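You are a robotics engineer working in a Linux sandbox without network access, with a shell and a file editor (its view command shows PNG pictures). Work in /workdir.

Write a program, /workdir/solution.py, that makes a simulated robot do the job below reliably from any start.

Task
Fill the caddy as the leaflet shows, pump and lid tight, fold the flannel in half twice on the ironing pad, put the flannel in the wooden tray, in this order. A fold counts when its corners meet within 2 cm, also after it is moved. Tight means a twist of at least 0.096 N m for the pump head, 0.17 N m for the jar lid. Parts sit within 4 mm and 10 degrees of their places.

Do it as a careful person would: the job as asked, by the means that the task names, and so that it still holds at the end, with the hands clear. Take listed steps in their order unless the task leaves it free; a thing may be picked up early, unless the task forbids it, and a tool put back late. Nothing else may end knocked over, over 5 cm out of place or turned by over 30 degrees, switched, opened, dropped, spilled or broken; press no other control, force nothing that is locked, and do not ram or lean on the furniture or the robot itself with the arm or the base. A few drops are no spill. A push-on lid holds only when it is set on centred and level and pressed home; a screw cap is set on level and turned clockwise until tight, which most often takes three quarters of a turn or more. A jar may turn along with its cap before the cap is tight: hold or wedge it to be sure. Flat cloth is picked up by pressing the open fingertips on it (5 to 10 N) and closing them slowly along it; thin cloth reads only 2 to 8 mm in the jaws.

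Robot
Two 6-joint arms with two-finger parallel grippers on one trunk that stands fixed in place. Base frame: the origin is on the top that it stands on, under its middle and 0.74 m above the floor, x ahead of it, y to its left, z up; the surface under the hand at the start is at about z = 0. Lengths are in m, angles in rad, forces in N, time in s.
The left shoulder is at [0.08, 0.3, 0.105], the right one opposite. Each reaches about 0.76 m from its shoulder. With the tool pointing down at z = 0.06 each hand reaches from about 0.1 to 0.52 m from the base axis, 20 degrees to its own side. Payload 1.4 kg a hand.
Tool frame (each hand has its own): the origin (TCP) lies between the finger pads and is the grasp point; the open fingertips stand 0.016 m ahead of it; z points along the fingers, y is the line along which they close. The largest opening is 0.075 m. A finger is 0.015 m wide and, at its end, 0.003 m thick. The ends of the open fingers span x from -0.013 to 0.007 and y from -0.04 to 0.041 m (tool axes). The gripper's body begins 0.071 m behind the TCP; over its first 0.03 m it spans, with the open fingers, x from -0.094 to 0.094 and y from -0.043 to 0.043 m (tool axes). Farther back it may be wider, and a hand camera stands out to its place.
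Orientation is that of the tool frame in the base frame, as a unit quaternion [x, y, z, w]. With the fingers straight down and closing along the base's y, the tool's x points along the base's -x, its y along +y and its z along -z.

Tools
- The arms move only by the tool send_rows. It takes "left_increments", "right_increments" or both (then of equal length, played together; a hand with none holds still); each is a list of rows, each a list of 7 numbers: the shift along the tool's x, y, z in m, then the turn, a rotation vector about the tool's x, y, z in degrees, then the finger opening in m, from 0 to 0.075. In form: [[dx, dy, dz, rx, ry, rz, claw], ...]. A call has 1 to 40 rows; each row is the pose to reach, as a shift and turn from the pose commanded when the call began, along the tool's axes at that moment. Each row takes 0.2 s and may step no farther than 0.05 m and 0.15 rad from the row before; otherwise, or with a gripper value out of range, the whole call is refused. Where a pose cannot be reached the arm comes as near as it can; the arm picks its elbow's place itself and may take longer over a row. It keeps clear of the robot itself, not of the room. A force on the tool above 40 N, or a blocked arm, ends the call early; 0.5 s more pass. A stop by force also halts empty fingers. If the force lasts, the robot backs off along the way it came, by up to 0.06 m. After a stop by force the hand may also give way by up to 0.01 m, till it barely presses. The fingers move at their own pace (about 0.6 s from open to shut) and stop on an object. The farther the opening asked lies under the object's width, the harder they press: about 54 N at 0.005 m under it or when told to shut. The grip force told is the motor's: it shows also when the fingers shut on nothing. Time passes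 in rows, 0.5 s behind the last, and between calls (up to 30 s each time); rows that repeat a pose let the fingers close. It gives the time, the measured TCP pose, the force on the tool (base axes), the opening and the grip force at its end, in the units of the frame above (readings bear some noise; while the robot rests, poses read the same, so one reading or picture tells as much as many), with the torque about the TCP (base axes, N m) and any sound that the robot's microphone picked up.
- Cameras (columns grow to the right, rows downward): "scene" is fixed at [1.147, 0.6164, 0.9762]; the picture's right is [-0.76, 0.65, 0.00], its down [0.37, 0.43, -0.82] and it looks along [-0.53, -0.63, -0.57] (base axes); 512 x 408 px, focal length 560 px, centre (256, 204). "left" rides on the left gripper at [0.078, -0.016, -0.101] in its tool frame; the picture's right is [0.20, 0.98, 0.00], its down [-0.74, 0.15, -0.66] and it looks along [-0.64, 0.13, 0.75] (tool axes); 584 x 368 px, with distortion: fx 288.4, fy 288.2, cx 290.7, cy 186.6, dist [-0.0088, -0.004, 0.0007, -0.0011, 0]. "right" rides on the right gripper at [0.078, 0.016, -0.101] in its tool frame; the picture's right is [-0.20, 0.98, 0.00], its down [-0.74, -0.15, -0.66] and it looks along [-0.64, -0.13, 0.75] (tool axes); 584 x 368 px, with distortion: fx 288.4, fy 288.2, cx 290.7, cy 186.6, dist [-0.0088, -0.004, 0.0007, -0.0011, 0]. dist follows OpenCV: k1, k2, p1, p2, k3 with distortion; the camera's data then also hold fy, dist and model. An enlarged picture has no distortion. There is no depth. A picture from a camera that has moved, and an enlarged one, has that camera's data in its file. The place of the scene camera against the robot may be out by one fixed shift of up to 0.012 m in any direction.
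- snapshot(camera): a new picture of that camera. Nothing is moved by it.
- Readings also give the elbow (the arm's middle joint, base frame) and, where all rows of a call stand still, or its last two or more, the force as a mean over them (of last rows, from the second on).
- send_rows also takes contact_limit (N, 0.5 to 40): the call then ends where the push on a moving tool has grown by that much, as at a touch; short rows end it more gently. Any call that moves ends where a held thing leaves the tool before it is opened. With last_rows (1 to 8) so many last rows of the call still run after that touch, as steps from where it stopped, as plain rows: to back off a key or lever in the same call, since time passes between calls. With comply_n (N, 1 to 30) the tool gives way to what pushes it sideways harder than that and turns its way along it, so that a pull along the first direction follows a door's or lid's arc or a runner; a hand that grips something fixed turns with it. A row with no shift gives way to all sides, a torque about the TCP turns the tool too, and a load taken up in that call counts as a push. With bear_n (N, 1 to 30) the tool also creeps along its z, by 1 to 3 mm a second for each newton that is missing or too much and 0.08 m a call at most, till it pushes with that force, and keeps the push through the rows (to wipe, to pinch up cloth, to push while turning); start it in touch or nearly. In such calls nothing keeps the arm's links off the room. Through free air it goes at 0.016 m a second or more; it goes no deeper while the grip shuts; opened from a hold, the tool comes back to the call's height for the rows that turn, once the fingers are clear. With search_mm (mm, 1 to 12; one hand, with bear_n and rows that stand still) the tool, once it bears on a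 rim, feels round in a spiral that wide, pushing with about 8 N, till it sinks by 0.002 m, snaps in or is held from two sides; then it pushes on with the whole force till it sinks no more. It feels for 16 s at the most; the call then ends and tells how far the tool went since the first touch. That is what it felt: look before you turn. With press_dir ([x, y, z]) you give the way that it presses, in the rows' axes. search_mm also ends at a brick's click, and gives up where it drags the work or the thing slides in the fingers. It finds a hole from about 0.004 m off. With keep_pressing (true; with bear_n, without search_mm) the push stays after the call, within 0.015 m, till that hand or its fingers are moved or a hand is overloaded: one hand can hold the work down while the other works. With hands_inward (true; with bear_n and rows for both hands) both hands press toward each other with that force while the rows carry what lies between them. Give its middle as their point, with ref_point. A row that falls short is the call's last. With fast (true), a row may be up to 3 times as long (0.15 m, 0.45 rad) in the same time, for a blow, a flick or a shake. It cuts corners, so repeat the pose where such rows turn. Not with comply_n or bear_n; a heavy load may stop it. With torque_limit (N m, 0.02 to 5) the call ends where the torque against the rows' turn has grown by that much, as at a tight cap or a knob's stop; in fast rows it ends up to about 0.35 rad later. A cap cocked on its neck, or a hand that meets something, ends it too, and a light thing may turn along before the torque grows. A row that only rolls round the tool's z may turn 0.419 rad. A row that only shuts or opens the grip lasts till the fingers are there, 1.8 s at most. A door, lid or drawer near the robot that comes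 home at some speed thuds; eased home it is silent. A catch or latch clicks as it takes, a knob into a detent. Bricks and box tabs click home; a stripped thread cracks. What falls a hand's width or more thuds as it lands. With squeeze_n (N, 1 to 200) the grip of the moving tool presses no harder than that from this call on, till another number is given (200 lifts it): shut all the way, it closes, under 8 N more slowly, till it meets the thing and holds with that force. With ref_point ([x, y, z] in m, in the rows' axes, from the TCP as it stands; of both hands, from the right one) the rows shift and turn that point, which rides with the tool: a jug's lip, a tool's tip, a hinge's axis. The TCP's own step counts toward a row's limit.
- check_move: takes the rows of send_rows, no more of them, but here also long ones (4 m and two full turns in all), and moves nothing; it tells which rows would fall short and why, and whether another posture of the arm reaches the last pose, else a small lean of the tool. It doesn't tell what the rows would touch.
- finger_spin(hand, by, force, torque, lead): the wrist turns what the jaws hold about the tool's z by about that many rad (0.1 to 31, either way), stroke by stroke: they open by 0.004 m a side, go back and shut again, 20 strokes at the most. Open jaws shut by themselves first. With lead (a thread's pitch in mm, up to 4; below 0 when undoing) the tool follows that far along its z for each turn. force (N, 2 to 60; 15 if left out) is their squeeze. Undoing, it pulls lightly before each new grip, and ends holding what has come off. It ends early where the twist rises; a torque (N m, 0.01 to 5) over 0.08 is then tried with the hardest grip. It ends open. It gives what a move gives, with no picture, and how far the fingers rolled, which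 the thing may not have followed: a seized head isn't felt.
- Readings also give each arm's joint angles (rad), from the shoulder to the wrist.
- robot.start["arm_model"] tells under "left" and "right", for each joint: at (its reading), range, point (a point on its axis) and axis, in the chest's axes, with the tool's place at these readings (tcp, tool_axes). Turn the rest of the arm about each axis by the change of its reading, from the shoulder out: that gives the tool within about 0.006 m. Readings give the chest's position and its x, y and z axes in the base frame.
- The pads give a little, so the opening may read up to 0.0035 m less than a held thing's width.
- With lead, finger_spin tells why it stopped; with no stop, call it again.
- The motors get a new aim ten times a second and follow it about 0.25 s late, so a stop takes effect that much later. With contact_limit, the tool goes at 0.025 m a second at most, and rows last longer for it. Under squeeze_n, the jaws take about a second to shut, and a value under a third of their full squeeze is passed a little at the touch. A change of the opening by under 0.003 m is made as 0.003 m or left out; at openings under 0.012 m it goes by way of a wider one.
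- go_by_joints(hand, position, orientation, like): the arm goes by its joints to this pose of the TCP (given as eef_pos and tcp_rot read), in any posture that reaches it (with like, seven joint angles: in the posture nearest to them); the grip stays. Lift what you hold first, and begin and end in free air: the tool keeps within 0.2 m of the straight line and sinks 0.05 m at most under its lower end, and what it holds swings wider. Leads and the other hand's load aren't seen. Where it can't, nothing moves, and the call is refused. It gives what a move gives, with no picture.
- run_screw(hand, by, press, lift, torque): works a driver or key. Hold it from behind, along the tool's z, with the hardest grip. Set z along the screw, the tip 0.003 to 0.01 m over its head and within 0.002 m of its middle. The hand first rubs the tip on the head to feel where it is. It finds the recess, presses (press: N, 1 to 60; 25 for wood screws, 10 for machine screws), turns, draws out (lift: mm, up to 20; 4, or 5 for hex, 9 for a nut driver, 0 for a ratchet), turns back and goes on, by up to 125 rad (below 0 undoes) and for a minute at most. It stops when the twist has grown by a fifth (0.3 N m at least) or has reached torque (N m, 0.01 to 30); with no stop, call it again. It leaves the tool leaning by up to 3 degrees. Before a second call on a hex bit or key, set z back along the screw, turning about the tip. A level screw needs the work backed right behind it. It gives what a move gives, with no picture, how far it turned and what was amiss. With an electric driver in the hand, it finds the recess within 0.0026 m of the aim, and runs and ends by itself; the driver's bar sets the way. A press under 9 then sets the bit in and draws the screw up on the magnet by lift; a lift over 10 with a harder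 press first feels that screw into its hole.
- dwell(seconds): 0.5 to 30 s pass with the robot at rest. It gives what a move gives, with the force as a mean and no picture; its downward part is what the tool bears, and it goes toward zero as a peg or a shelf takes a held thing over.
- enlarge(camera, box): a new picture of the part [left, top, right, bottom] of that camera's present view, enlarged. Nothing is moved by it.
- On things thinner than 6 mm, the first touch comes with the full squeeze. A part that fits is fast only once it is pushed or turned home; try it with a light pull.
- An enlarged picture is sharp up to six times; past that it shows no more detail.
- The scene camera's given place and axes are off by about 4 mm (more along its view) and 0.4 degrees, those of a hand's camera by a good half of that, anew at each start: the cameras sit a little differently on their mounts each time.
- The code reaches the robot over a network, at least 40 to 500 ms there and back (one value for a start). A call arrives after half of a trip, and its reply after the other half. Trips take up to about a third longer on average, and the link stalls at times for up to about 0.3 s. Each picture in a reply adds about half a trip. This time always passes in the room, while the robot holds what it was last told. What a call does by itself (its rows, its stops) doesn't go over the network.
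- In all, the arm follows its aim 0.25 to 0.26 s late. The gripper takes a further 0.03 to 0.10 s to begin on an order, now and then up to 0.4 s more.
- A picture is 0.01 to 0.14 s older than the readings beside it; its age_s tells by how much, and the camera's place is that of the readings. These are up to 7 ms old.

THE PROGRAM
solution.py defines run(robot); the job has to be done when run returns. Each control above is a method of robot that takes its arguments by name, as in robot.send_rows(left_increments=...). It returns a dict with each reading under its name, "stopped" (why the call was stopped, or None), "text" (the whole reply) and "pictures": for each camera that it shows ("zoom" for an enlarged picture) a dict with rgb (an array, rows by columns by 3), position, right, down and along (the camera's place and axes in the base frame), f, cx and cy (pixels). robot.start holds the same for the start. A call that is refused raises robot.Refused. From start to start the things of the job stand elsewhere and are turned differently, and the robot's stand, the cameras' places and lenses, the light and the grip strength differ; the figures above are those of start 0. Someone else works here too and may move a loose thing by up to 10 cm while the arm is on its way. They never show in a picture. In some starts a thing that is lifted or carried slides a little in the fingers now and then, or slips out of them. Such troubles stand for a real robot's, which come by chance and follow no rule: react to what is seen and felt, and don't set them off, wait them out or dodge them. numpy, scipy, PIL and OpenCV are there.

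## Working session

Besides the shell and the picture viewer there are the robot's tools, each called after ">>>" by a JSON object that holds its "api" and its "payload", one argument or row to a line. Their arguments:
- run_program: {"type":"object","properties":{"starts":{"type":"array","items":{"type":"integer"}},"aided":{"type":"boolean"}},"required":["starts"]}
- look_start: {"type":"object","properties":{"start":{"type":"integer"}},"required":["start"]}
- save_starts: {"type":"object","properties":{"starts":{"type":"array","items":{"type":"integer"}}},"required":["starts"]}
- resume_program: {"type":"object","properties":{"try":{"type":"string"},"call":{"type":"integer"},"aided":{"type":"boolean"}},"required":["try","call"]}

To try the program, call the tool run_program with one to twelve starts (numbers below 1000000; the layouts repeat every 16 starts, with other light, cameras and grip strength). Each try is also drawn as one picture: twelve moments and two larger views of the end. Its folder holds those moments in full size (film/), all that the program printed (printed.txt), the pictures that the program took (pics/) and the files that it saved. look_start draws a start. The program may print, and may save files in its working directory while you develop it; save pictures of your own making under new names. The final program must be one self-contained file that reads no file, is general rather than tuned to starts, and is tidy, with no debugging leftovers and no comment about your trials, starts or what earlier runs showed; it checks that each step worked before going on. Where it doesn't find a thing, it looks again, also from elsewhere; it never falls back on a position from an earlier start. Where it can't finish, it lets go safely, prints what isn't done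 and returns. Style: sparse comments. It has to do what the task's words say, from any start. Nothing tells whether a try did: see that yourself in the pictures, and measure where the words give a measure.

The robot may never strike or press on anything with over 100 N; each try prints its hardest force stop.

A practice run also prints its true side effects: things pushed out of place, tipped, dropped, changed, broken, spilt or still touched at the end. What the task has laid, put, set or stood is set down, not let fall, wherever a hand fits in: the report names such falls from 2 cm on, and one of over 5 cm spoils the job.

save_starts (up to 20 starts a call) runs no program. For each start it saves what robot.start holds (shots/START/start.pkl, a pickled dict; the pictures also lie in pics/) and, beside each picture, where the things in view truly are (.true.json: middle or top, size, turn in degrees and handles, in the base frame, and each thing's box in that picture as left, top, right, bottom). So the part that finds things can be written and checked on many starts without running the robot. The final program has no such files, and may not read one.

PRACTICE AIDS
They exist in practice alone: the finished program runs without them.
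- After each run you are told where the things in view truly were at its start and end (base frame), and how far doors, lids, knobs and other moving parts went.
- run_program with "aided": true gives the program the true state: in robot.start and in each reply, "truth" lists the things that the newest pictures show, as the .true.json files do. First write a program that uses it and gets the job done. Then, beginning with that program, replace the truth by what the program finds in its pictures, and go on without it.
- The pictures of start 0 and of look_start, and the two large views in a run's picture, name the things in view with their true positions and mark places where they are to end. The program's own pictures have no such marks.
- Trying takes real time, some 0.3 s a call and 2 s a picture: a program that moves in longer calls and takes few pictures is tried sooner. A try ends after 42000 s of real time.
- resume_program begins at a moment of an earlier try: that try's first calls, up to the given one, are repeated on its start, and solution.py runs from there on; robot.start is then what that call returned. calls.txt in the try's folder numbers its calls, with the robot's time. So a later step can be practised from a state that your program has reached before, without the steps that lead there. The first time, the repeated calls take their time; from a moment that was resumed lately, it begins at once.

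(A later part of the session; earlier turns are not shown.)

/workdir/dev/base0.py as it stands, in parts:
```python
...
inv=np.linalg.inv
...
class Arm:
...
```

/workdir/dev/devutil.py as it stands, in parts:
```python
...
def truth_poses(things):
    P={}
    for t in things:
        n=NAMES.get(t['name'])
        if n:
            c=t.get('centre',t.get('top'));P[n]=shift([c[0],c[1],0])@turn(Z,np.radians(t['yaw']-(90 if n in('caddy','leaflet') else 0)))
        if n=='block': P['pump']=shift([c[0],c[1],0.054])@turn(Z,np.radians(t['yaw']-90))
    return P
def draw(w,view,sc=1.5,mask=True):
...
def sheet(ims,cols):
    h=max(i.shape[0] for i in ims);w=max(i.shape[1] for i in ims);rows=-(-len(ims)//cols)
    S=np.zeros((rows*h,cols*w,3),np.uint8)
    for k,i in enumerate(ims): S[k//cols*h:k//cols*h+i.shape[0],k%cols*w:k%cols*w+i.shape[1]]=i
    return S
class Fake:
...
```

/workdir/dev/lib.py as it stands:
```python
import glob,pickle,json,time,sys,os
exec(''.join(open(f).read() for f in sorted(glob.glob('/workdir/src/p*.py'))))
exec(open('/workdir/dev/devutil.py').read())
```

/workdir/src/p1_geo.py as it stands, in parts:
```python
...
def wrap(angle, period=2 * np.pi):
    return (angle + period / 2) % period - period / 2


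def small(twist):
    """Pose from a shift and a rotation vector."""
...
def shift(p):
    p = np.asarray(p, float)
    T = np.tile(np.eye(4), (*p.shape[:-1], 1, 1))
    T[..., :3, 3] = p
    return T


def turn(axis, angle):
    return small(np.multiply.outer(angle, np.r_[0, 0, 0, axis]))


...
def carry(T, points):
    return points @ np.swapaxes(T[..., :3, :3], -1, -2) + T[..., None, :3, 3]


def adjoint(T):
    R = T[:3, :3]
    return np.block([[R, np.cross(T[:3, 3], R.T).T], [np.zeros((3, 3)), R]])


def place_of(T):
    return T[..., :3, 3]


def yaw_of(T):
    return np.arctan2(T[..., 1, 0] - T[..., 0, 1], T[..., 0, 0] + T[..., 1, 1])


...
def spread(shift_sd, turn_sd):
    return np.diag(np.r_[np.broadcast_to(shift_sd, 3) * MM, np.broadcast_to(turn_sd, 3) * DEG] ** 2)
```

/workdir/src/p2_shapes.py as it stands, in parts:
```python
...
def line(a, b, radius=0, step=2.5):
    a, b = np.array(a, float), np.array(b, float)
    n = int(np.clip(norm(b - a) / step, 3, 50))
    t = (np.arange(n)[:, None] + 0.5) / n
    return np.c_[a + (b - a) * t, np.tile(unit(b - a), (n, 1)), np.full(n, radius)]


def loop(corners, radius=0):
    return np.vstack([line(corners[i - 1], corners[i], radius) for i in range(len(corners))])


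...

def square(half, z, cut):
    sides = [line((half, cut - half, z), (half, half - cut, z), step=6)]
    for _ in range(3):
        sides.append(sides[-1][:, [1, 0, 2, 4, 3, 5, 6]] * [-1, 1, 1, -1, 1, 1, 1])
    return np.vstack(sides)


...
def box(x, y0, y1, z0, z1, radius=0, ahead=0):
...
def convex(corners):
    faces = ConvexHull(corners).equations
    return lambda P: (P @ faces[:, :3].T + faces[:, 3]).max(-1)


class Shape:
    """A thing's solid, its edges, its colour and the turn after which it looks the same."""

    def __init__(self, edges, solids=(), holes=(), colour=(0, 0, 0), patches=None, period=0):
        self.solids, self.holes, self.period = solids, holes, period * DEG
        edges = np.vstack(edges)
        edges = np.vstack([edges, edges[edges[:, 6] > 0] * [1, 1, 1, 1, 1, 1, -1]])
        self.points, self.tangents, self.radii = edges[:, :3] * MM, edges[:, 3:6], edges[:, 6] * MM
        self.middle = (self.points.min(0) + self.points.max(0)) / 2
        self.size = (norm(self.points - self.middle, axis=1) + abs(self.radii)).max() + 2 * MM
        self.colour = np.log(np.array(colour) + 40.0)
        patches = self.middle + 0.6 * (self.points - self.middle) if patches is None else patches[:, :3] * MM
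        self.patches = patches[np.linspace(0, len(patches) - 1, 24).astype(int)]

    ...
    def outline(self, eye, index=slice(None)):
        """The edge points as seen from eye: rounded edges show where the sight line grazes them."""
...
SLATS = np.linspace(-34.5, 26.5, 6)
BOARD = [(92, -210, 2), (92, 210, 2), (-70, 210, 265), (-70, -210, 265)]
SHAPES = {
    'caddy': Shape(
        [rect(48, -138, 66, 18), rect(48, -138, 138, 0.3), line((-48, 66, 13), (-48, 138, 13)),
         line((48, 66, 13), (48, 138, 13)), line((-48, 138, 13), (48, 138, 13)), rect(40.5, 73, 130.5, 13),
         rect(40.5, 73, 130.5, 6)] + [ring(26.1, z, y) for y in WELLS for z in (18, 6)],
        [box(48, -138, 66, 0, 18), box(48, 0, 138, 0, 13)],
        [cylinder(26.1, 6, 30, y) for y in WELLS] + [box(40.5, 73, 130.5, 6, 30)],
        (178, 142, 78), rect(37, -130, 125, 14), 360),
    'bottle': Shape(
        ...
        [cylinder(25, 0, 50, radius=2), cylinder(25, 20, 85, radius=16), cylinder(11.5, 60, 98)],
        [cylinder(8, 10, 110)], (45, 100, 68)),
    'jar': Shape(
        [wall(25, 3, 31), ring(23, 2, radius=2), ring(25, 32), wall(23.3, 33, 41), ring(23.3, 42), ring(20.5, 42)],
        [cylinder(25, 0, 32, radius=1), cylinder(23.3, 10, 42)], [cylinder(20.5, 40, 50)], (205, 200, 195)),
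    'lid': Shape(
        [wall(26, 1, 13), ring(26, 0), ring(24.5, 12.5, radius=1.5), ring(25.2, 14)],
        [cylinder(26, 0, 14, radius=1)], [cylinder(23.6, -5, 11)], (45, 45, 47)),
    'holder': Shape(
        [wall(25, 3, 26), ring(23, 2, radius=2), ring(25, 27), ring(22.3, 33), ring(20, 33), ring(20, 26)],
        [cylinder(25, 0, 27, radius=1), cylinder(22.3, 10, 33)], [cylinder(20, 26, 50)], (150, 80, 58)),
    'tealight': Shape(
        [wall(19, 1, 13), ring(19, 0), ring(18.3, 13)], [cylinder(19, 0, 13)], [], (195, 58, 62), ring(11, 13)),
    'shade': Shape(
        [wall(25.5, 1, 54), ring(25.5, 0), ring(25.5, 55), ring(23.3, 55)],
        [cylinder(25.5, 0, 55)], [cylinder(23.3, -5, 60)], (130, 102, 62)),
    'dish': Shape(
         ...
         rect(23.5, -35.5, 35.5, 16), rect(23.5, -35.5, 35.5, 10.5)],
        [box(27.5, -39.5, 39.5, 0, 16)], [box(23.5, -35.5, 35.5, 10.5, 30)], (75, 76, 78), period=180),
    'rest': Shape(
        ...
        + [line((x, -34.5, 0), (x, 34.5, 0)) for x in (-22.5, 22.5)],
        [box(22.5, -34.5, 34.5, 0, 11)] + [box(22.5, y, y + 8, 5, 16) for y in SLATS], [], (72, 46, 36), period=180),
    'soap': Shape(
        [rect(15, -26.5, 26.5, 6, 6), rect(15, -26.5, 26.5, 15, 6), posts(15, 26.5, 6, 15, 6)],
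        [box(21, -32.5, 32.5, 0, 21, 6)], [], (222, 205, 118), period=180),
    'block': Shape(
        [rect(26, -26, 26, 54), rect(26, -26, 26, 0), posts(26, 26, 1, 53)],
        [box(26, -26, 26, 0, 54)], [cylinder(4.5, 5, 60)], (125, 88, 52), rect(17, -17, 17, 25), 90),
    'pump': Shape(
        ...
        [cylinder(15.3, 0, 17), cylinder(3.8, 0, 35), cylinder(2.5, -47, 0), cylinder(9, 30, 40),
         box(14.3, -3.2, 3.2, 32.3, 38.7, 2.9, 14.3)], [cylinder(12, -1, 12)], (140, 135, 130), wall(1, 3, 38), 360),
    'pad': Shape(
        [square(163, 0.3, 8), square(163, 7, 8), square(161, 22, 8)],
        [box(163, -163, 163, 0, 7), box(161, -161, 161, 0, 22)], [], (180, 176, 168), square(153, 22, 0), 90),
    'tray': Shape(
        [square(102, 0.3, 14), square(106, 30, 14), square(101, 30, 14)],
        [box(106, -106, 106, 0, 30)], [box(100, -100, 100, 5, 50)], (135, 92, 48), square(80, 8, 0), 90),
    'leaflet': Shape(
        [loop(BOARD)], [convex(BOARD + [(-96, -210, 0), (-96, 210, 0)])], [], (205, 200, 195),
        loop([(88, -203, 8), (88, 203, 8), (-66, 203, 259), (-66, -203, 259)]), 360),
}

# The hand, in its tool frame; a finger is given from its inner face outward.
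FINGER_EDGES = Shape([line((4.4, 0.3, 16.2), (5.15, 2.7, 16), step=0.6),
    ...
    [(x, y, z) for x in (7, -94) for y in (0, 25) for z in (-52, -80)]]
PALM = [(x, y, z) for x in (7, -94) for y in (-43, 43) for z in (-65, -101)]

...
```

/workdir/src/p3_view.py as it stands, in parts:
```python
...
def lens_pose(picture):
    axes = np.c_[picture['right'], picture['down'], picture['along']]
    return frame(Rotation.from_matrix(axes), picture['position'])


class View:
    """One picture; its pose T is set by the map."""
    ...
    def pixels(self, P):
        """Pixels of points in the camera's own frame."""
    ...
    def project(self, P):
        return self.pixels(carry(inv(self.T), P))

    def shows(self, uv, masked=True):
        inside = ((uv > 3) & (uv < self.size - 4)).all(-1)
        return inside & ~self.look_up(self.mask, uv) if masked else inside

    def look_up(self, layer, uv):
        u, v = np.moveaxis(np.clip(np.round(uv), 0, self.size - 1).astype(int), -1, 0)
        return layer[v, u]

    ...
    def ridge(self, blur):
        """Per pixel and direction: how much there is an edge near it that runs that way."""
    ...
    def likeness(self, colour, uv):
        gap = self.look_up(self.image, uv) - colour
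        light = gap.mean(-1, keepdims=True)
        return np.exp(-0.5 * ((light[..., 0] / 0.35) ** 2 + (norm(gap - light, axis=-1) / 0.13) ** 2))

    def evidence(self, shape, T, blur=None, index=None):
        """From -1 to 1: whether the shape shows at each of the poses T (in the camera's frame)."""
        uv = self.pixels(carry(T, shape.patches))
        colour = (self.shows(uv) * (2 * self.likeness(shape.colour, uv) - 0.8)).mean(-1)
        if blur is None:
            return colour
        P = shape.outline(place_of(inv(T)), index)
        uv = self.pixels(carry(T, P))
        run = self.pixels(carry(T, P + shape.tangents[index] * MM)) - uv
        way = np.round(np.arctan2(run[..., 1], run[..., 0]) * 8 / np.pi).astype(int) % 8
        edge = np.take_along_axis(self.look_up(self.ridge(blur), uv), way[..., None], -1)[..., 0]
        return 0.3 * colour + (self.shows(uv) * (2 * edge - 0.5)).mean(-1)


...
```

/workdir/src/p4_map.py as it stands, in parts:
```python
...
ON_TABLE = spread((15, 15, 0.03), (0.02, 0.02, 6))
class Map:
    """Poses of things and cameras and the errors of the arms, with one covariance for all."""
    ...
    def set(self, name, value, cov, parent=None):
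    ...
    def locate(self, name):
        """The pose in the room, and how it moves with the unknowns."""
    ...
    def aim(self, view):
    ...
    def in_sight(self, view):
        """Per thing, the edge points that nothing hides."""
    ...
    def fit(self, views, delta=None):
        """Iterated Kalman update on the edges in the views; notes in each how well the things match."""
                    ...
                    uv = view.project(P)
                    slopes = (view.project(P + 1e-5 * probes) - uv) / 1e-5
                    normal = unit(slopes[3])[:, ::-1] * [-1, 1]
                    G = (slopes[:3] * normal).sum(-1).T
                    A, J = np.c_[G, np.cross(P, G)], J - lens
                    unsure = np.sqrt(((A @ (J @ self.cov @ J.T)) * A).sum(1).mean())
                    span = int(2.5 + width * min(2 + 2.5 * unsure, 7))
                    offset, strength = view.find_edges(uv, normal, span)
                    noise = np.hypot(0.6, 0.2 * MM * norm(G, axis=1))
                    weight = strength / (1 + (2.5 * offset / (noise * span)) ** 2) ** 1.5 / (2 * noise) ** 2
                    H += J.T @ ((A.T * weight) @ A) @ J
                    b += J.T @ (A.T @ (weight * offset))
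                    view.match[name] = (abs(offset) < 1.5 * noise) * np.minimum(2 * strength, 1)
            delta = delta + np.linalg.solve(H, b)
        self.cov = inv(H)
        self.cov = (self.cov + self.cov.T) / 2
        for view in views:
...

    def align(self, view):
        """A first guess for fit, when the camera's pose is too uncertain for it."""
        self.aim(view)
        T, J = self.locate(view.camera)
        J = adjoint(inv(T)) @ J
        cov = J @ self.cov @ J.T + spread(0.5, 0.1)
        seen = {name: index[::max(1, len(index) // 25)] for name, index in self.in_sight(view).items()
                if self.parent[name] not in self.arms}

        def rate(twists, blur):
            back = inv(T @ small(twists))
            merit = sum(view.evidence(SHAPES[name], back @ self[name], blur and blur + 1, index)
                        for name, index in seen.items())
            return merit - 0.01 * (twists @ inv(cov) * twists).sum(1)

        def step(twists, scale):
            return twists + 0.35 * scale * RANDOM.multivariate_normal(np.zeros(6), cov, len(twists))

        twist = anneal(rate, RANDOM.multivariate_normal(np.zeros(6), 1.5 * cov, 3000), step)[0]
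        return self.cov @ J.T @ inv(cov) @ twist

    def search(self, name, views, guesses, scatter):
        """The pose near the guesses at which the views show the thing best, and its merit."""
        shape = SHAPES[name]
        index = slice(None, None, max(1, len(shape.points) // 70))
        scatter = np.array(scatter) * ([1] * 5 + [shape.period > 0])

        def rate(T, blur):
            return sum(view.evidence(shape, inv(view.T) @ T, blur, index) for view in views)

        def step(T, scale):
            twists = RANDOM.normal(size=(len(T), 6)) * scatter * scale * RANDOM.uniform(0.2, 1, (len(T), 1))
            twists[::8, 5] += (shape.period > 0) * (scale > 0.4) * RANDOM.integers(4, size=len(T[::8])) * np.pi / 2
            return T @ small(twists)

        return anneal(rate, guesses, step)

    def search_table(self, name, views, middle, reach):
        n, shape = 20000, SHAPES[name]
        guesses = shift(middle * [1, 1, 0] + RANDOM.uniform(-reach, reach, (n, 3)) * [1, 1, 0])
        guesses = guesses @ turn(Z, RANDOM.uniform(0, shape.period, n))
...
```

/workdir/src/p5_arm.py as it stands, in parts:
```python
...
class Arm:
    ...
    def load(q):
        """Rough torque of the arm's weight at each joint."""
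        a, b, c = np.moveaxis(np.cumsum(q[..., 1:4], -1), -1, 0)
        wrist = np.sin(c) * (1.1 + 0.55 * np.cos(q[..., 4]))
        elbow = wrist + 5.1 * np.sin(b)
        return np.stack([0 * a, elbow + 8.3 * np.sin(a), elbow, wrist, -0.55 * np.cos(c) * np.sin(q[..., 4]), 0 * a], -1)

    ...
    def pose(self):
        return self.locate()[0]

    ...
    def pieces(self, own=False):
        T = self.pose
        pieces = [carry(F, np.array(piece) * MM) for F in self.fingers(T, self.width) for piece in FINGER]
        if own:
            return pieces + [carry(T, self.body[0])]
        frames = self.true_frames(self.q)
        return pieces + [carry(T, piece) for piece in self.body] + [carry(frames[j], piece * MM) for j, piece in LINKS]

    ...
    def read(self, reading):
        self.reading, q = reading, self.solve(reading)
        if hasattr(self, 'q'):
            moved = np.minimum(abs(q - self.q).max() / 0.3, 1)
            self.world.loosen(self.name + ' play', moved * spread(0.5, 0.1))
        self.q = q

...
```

View /workdir/dev/v.png

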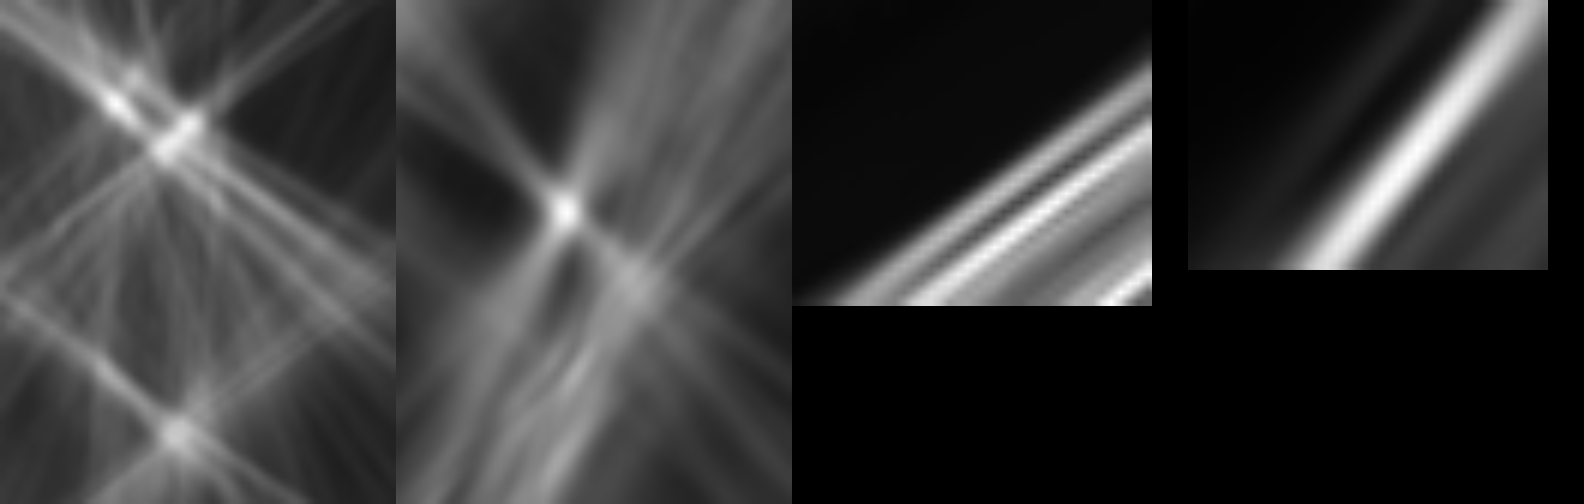

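```bash
cd /workdir; python3 - <<'E'
import re
p='src/p2_shapes.py';s=open(p).read()
for a,b in [('(178, 142, 78)','(207, 171, 106)'),('(45, 100, 68)','(66, 110, 84)'),('(205, 200, 195)),\n    \'lid\'','(230, 225, 210)),\n    \'lid\''),('(45, 45, 47)','(58, 56, 55)'),('(150, 80, 58)','(178, 104, 74)'),('(195, 58, 62)','(205, 79, 70)'),('(130, 102, 62)','(142, 112, 72)'),('(75, 76, 78)','(100, 98, 96)'),('(72, 46, 36)','(105, 68, 48)'),('(222, 205, 118)','(248, 235, 160)'),('(125, 88, 52)','(140, 103, 61)'),('(140, 135, 130)','(115, 108, 102)')]:
    assert a in s,a;s=s.replace(a,b)
i=s.index("    'pad': Shape(");j=s.index("# The hand, in its")
s=s[:i]+'''    'pad': Shape(
        [square(165, 0.3, 10), square(165, 7, 10), square(161, 19, 10, 3)],
        [box(165, -165, 165, 0, 7), box(164, -164, 164, 0, 22, 3)], [], (211, 201, 185), square(154, 22, 0), 90, 0.8),
    'tray': Shape(
        [square(107, 0.3, 14), square(107, 29, 14), square(101.5, 29.5, 14)],
        [box(107, -107, 107, 0, 29.5)], [box(101.5, -101.5, 101.5, 5, 50)], (151, 102, 58), square(80, 8, 0), 90, 0.8),
    'leaflet': Shape(
        [loop(BOARD)], [convex(BOARD + [(-96, -210, 0), (-96, 210, 0)])], [], (223, 215, 204),
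        loop([(90, -202, 9), (90, 202, 9), (-60, 202, 258), (-60, -202, 258)]), 360, 3),
}

'''+s[j:]
s=s.replace("BOARD = [(92, -210, 2), (92, 210, 2), (-70, 210, 265), (-70, -210, 265)]","BOARD = [(94, -210, 2), (94, 210, 2), (-64, 210, 265), (-64, -210, 265)]")
s=s.replace("def square(half, z, cut):\n    sides = [line((half, cut - half, z), (half, half - cut, z), step=6)]","def square(half, z, cut, radius=0):\n    sides = [line((half, cut - half, z), (half, half - cut, z), radius, 6)]")
s=s.replace("patches=None, period=0):\n        self.solids, self.holes, self.period = solids, holes, period * DEG","patches=None, period=0, rough=0.2):\n        self.solids, self.holes, self.period, self.rough = solids, holes, period * DEG, rough * MM")
s=s.replace("for z in (-65, -101)]","for z in (-70, -101)]")
open(p,'w').write(s)
p='src/p3_view.py';s=open(p).read()
i=s.index("    def evidence(")
s=s[:i]+'''    def colour_evidence(self, shape, T):
        """Whether the shape's colour shows at each of the poses T (in the camera's frame), and not all round it."""
        uv = self.pixels(carry(T, shape.patches))
        angles = np.arange(10) * np.pi / 5
        halo = self.pixels(carry(T, shape.middle[None]) + 1.1 * shape.size * np.c_[np.cos(angles), np.sin(angles), 0 * angles])
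        inside = (self.shows(uv) * (2 * self.likeness(shape.colour, uv) - 0.7)).mean(-1)
        return inside - (self.shows(halo) * self.likeness(shape.colour, halo)).mean(-1)

    def edge_evidence(self, shape, T, blur, index):
        P = shape.outline(place_of(inv(T)), index)
        uv = self.pixels(carry(T, P))
        run = self.pixels(carry(T, P + shape.tangents[index] * MM)) - uv
        way = np.round(np.arctan2(run[..., 1], run[..., 0]) * 8 / np.pi).astype(int) % 8
        edge = np.take_along_axis(self.look_up(self.ridge(blur), uv), way[..., None], -1)[..., 0]
        return (self.shows(uv) * (2 * edge - 0.5)).mean(-1)


def anneal(rate, guesses, step, blurs=(4, 4, 3, 3, 2, 2, 1, 1, 1)):
    """Random search for the best guess, on ever sharper edges and in ever smaller steps."""
    for i, blur in enumerate(blurs):
        best = guesses[np.argsort(-rate(guesses, blur))[:int(10 + 120 * 0.5 ** i)]]
        guesses = np.vstack([best, step(best[np.arange(500) % len(best)], 0.7 ** i)])
    merit = rate(guesses, blurs[-1])
    return guesses[merit.argmax()], merit.max()


'''
open(p,'w').write(s)
p='src/p4_map.py';s=open(p).read()
s=s.replace("0.2 * MM * norm(G","shape.rough * norm(G")
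i=s.index("    def align(")
s=s[:i]+'''    def align(self, view):
        """A first guess for fit, when the camera's pose is too uncertain for it."""
        self.aim(view)
        T, J = self.locate(view.camera)
        J = adjoint(inv(T)) @ J
        cov = J @ self.cov @ J.T + spread(0.5, 0.1)
        sure = inv(cov)
        seen = {name: index[::max(2, len(index) // 60)] for name, index in self.in_sight(view).items()
                if self.parent[name] not in self.arms and name != 'leaflet'}
        if not seen:
            return None
        P = np.vstack([carry(inv(T) @ self[name], SHAPES[name].points[index]) for name, index in seen.items()])
        flow = ((view.pixels(carry(small(1e-5 * np.eye(6)), P)) - view.pixels(P)) / 1e-5).reshape(6, -1)

        def rate(twists, blur):
            back, merit = inv(T @ small(twists)), -0.004 * (twists @ sure * twists).sum(1)
            for name, index in seen.items():
                at = back @ self[name]
                merit += len(index) / len(P) * (view.edge_evidence(SHAPES[name], at, blur, index)
                                                + 0.1 * blur * view.colour_evidence(SHAPES[name], at))
            return merit

        def step(twists, scale):
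            stride = inv(4 * sure + flow @ flow.T / len(P) / (4 * scale) ** 2)
            return twists + RANDOM.multivariate_normal(np.zeros(6), stride, len(twists))

        guesses = RANDOM.multivariate_normal(np.zeros(6), 1.5 * cov, 2500)
        return self.cov @ J.T @ sure @ anneal(rate, guesses, step, (6, 5, 4, 3, 3, 2, 2, 1))[0]

    def search(self, name, views, guesses, scatter):
        """The pose near the guesses at which the views show the thing best, and its merit."""
        shape = SHAPES[name]
        index = slice(None, None, max(1, len(shape.points) // 80))
        scatter = np.array(scatter) * ([1] * 5 + [shape.period > 0])

        def colour(T):
            return sum(view.colour_evidence(shape, inv(view.T) @ T) for view in views)

        def rate(T, blur):
            return 0.5 * colour(T) + sum(view.edge_evidence(shape, inv(view.T) @ T, blur, index) for view in views)

        def step(T, scale):
            twists = RANDOM.normal(size=(len(T), 6)) * scatter * scale * RANDOM.uniform(0.2, 1, (len(T), 1))
            twists[::7, 5] += (shape.period > 0) * (scale > 0.3) * RANDOM.integers(4, size=len(T[::7])) * np.pi / 2
            return T @ small(twists)

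        return anneal(rate, guesses[np.argsort(-colour(guesses))[:1200]], step)

    def search_table(self, name, views, about, reach, swing=np.pi):
        """The same for a thing that stands on the table, within reach of a pose."""
        shape = SHAPES[name]
        twists = RANDOM.uniform(-1, 1, (25000, 6)) * [reach, reach, 0, 0, 0, swing * (shape.period > 0)]
        step = 5 * MM + 0.1 * shape.size
        about = shift(place_of(about) * [1, 1, 0]) @ turn(Z, yaw_of(about))
        return self.search(name, views, about @ small(twists), (step, step, 0, 0, 0, step / shape.size))


'''
open(p,'w').write(s)
E
cat > dev/t1.py <<'E'
exec(open('/workdir/dev/lib.py').read())
ims=[]
for f in sorted(glob.glob('runs/007_*/data.pkl')):
    D=pickle.load(open(f,'rb'));st=int(f.split('start')[1].split('/')[0]);s=D['start'];t0=time.time()
    w=Map();w.set('scene',lens_pose(s['pictures']['scene']),spread(8,0.4))
    R=Arm(Fake(s),'right',w);L=Arm(Fake(s),'left',w)
    P=truth_poses(json.load(open(f'shots/{st%16}/pics/000_scene.true.json'))['things'])
    vs=[View(s['pictures']['scene'],'scene')]+[View(D[k],'scene') for k in ('parts','pad','tray')]
    for v in vs: w.aim(v)
    out=[]
    for n in P:
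        if n=='pump': continue
        if n in('caddy','tray'): T,m=w.search_table(n,vs[:1],shift([.25,-.3,0]),0.65)
        elif n=='pad': T,m=w.search_table(n,vs[:1],P[n],0.06)
        elif n=='leaflet': T,m=w.search_table(n,vs[:1],P['caddy']@shift([-.2,0,0]),0.2,.5)
        else: T,m=w.search_table(n,vs[:2],P['caddy']@shift([.1,0,0]),.35)
        if n=='caddy': T,m=w.search_table(n,vs[:2],T,0.03)
        w.set(n,T,ON_TABLE);e=norm(place_of(T)-place_of(P[n]))*1000;a=wrap(yaw_of(T)-yaw_of(P[n]),SHAPES[n].period or 1e-9)/DEG
        out.append(f'{n} {m:.2f}'+(f' !{e:.0f},{a:.0f}' if e>32 or abs(a)>8 else ''))
    T,m=w.search('pump',vs[:2],w['block']@shift(.054*Z)@turn(Z,np.arange(0,6.28,.02)),(.001,.001,.001,0,0,.1));w.set('pump',T,spread(1,(.3,.3,6)))
    out.append('pump %.2f %.0f'%(m,wrap(yaw_of(T)-yaw_of(P['pump']))/DEG))
    w.fit(vs)
    v=View(s['pictures']['right'],'right lens');w.fit([v]+vs[1:2],w.align(v));ims.append(draw(w,v,1))
    print(st,round(time.time()-t0,1),' '.join(out))
cv2.imwrite('dev/v.png',sheet(ims,3))
E
python3 dev/t1.py
```

```text
17 12.6 bottle 1.95 jar 2.02 holder 2.54 tealight 2.90 shade 1.65 !158,0 dish 2.44 rest 2.38 soap 1.11 !272,-29 lid 2.95 pad 1.00 tray 1.64 caddy 2.33 leaflet 0.81 block 1.71 pump 0.87 -129
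18 11.1 bottle 1.09 jar 1.83 holder 1.82 tealight 0.46 shade 1.34 !220,-0 dish 2.18 rest 1.96 soap 1.39 lid 2.64 pad 1.12 tray 0.67 !653,-9 caddy 2.31 block 1.91 !134,43 leaflet 0.25 !146,155 pump -0.41 98
20 12.3 bottle 2.02 jar 2.26 holder 2.76 tealight 2.90 shade 2.15 dish 2.61 rest 2.30 soap 1.80 lid 2.95 pad 1.07 tray 1.67 caddy 1.86 leaflet 0.76 block 1.98 pump 1.33 -13
22 13.0 bottle 1.96 jar 2.01 holder 2.69 tealight 3.07 shade 2.31 dish 2.79 rest 2.26 soap 1.57 !357,-30 lid 3.14 pad 1.13 tray 1.74 caddy 2.19 block 2.03 leaflet 0.55 pump 1.07 77
25 13.1 bottle 1.81 jar 2.22 holder 2.82 tealight 3.25 shade 1.07 !168,-0 dish 2.62 rest 2.58 soap 1.88 lid 3.17 pad 1.04 tray 1.72 caddy 2.56 leaflet 0.74 block 1.82 pump 1.17 -118
26 12.3 bottle 1.80 jar 1.27 holder 2.73 tealight 2.69 shade 2.12 dish 2.43 rest 2.12 soap 1.66 lid 2.56 pad 0.93 tray 1.67 caddy 2.36 leaflet 0.27 !183,-143 block 1.94 pump 0.47 -87
28 12.3 bottle 1.83 jar 2.03 holder 2.61 tealight 2.39 shade 2.48 dish 2.76 rest 1.88 soap 1.19 !251,10 lid 2.84 pad 0.87 tray 1.61 leaflet 0.62 caddy 2.30 block 1.80 !13,-22 pump 0.83 100
30 12.6 bottle 1.92 jar 1.83 holder 2.41 tealight 2.35 shade 2.04 dish 2.41 rest 2.44 soap 1.58 lid 2.77 pad 1.03 tray 1.69 caddy 1.70 !20,179 block 2.15 !215,23 leaflet 0.80 pump -0.01 -9
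31 11.9 bottle 1.84 jar 1.99 holder 2.50 tealight 2.89 shade 1.52 !114,0 dish 2.68 rest 2.40 soap 1.58 !271,-15 lid 2.92 pad 0.96 tray 1.61 leaflet 0.74 caddy 2.42 block 1.92 pump 0.65 -20
```

View /workdir/dev/v.png

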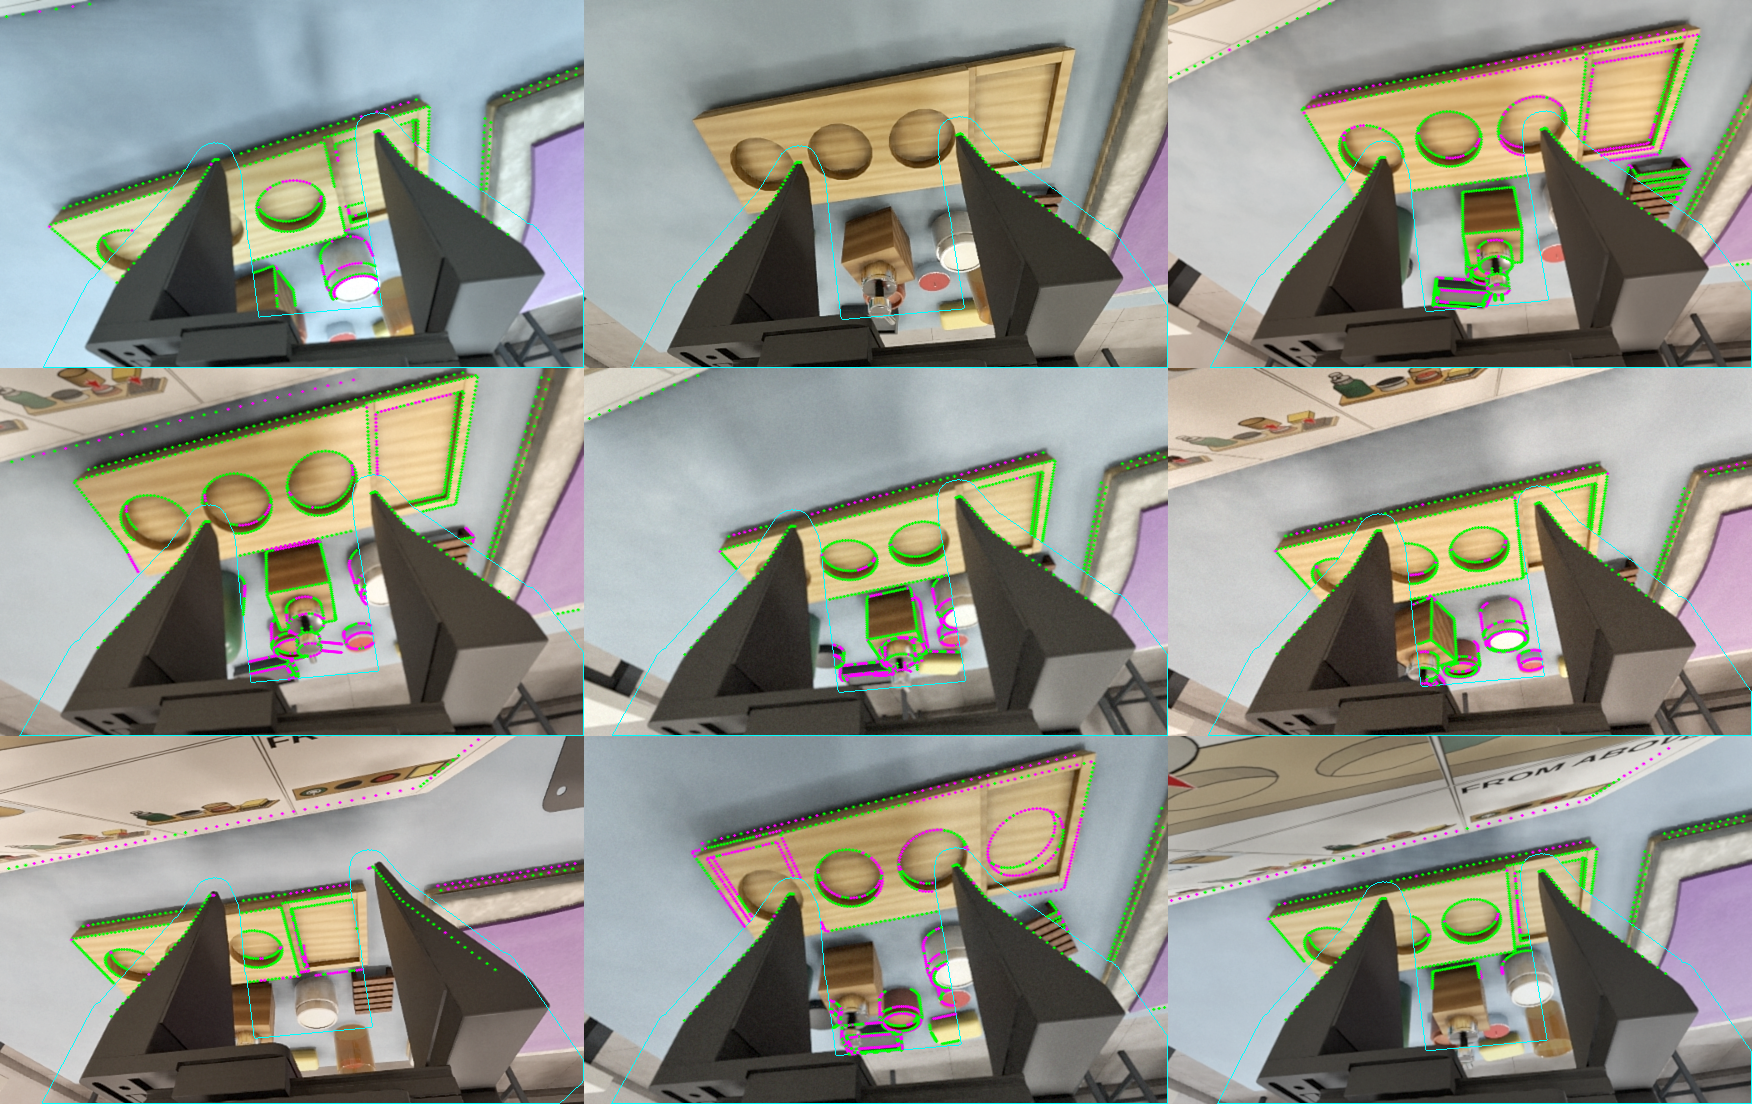

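```bash
cd /workdir; cat > dev/t4.py <<'E'
exec(open('/workdir/dev/lib.py').read())
ims=[]
for st in (22,20,31,26,30,25):
    D=pickle.load(open(f'runs/007_start{st}/data.pkl','rb'));s=D['start']
    w=Map();w.set('scene',lens_pose(s['pictures']['scene']),spread(8,0.4))
    R=Arm(Fake(s),'right',w);L=Arm(Fake(s),'left',w)
    P=truth_poses(json.load(open(f'shots/{st%16}/pics/000_scene.true.json'))['things'])
    for n in P:
        if n!='leaflet': w.set(n,P[n],spread((1,1,.03),(.02,.02,1)) if n!='pump' else spread(1,(.02,.02,3)))
    vs=[View(D[k],'scene') for k in ('parts','pad','tray')]+[View(s['pictures']['scene'],'scene')]
    w.fit(vs,w.align(vs[0]))
    v=View(s['pictures']['right'],'right lens');w.fit([v],w.align(v))
    v=vs[3];sc=4;im=cv2.resize(v.rgb[:,:,::-1],None,fx=sc,fy=sc,interpolation=cv2.INTER_CUBIC);im=(255*(im/255.)**0.55).astype(np.uint8)
    U=[]
    for k,p in enumerate(R.pieces()):
        u=(v.project(p)+.5)*sc;U.append(u);cv2.polylines(im,[cv2.convexHull(u.astype(np.int32))],True,[(0,255,0),(0,0,255),(255,0,0)][k%3],1,cv2.LINE_AA)
    U=np.vstack(U);lo=np.maximum(U.min(0)-20,0).astype(int);im=im[lo[1]:lo[1]+620,lo[0]:lo[0]+600];ims.append(im)
cv2.imwrite('dev/v.png',sheet(ims,3))
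E
python3 dev/t4.py
```

```text
(no output)
```

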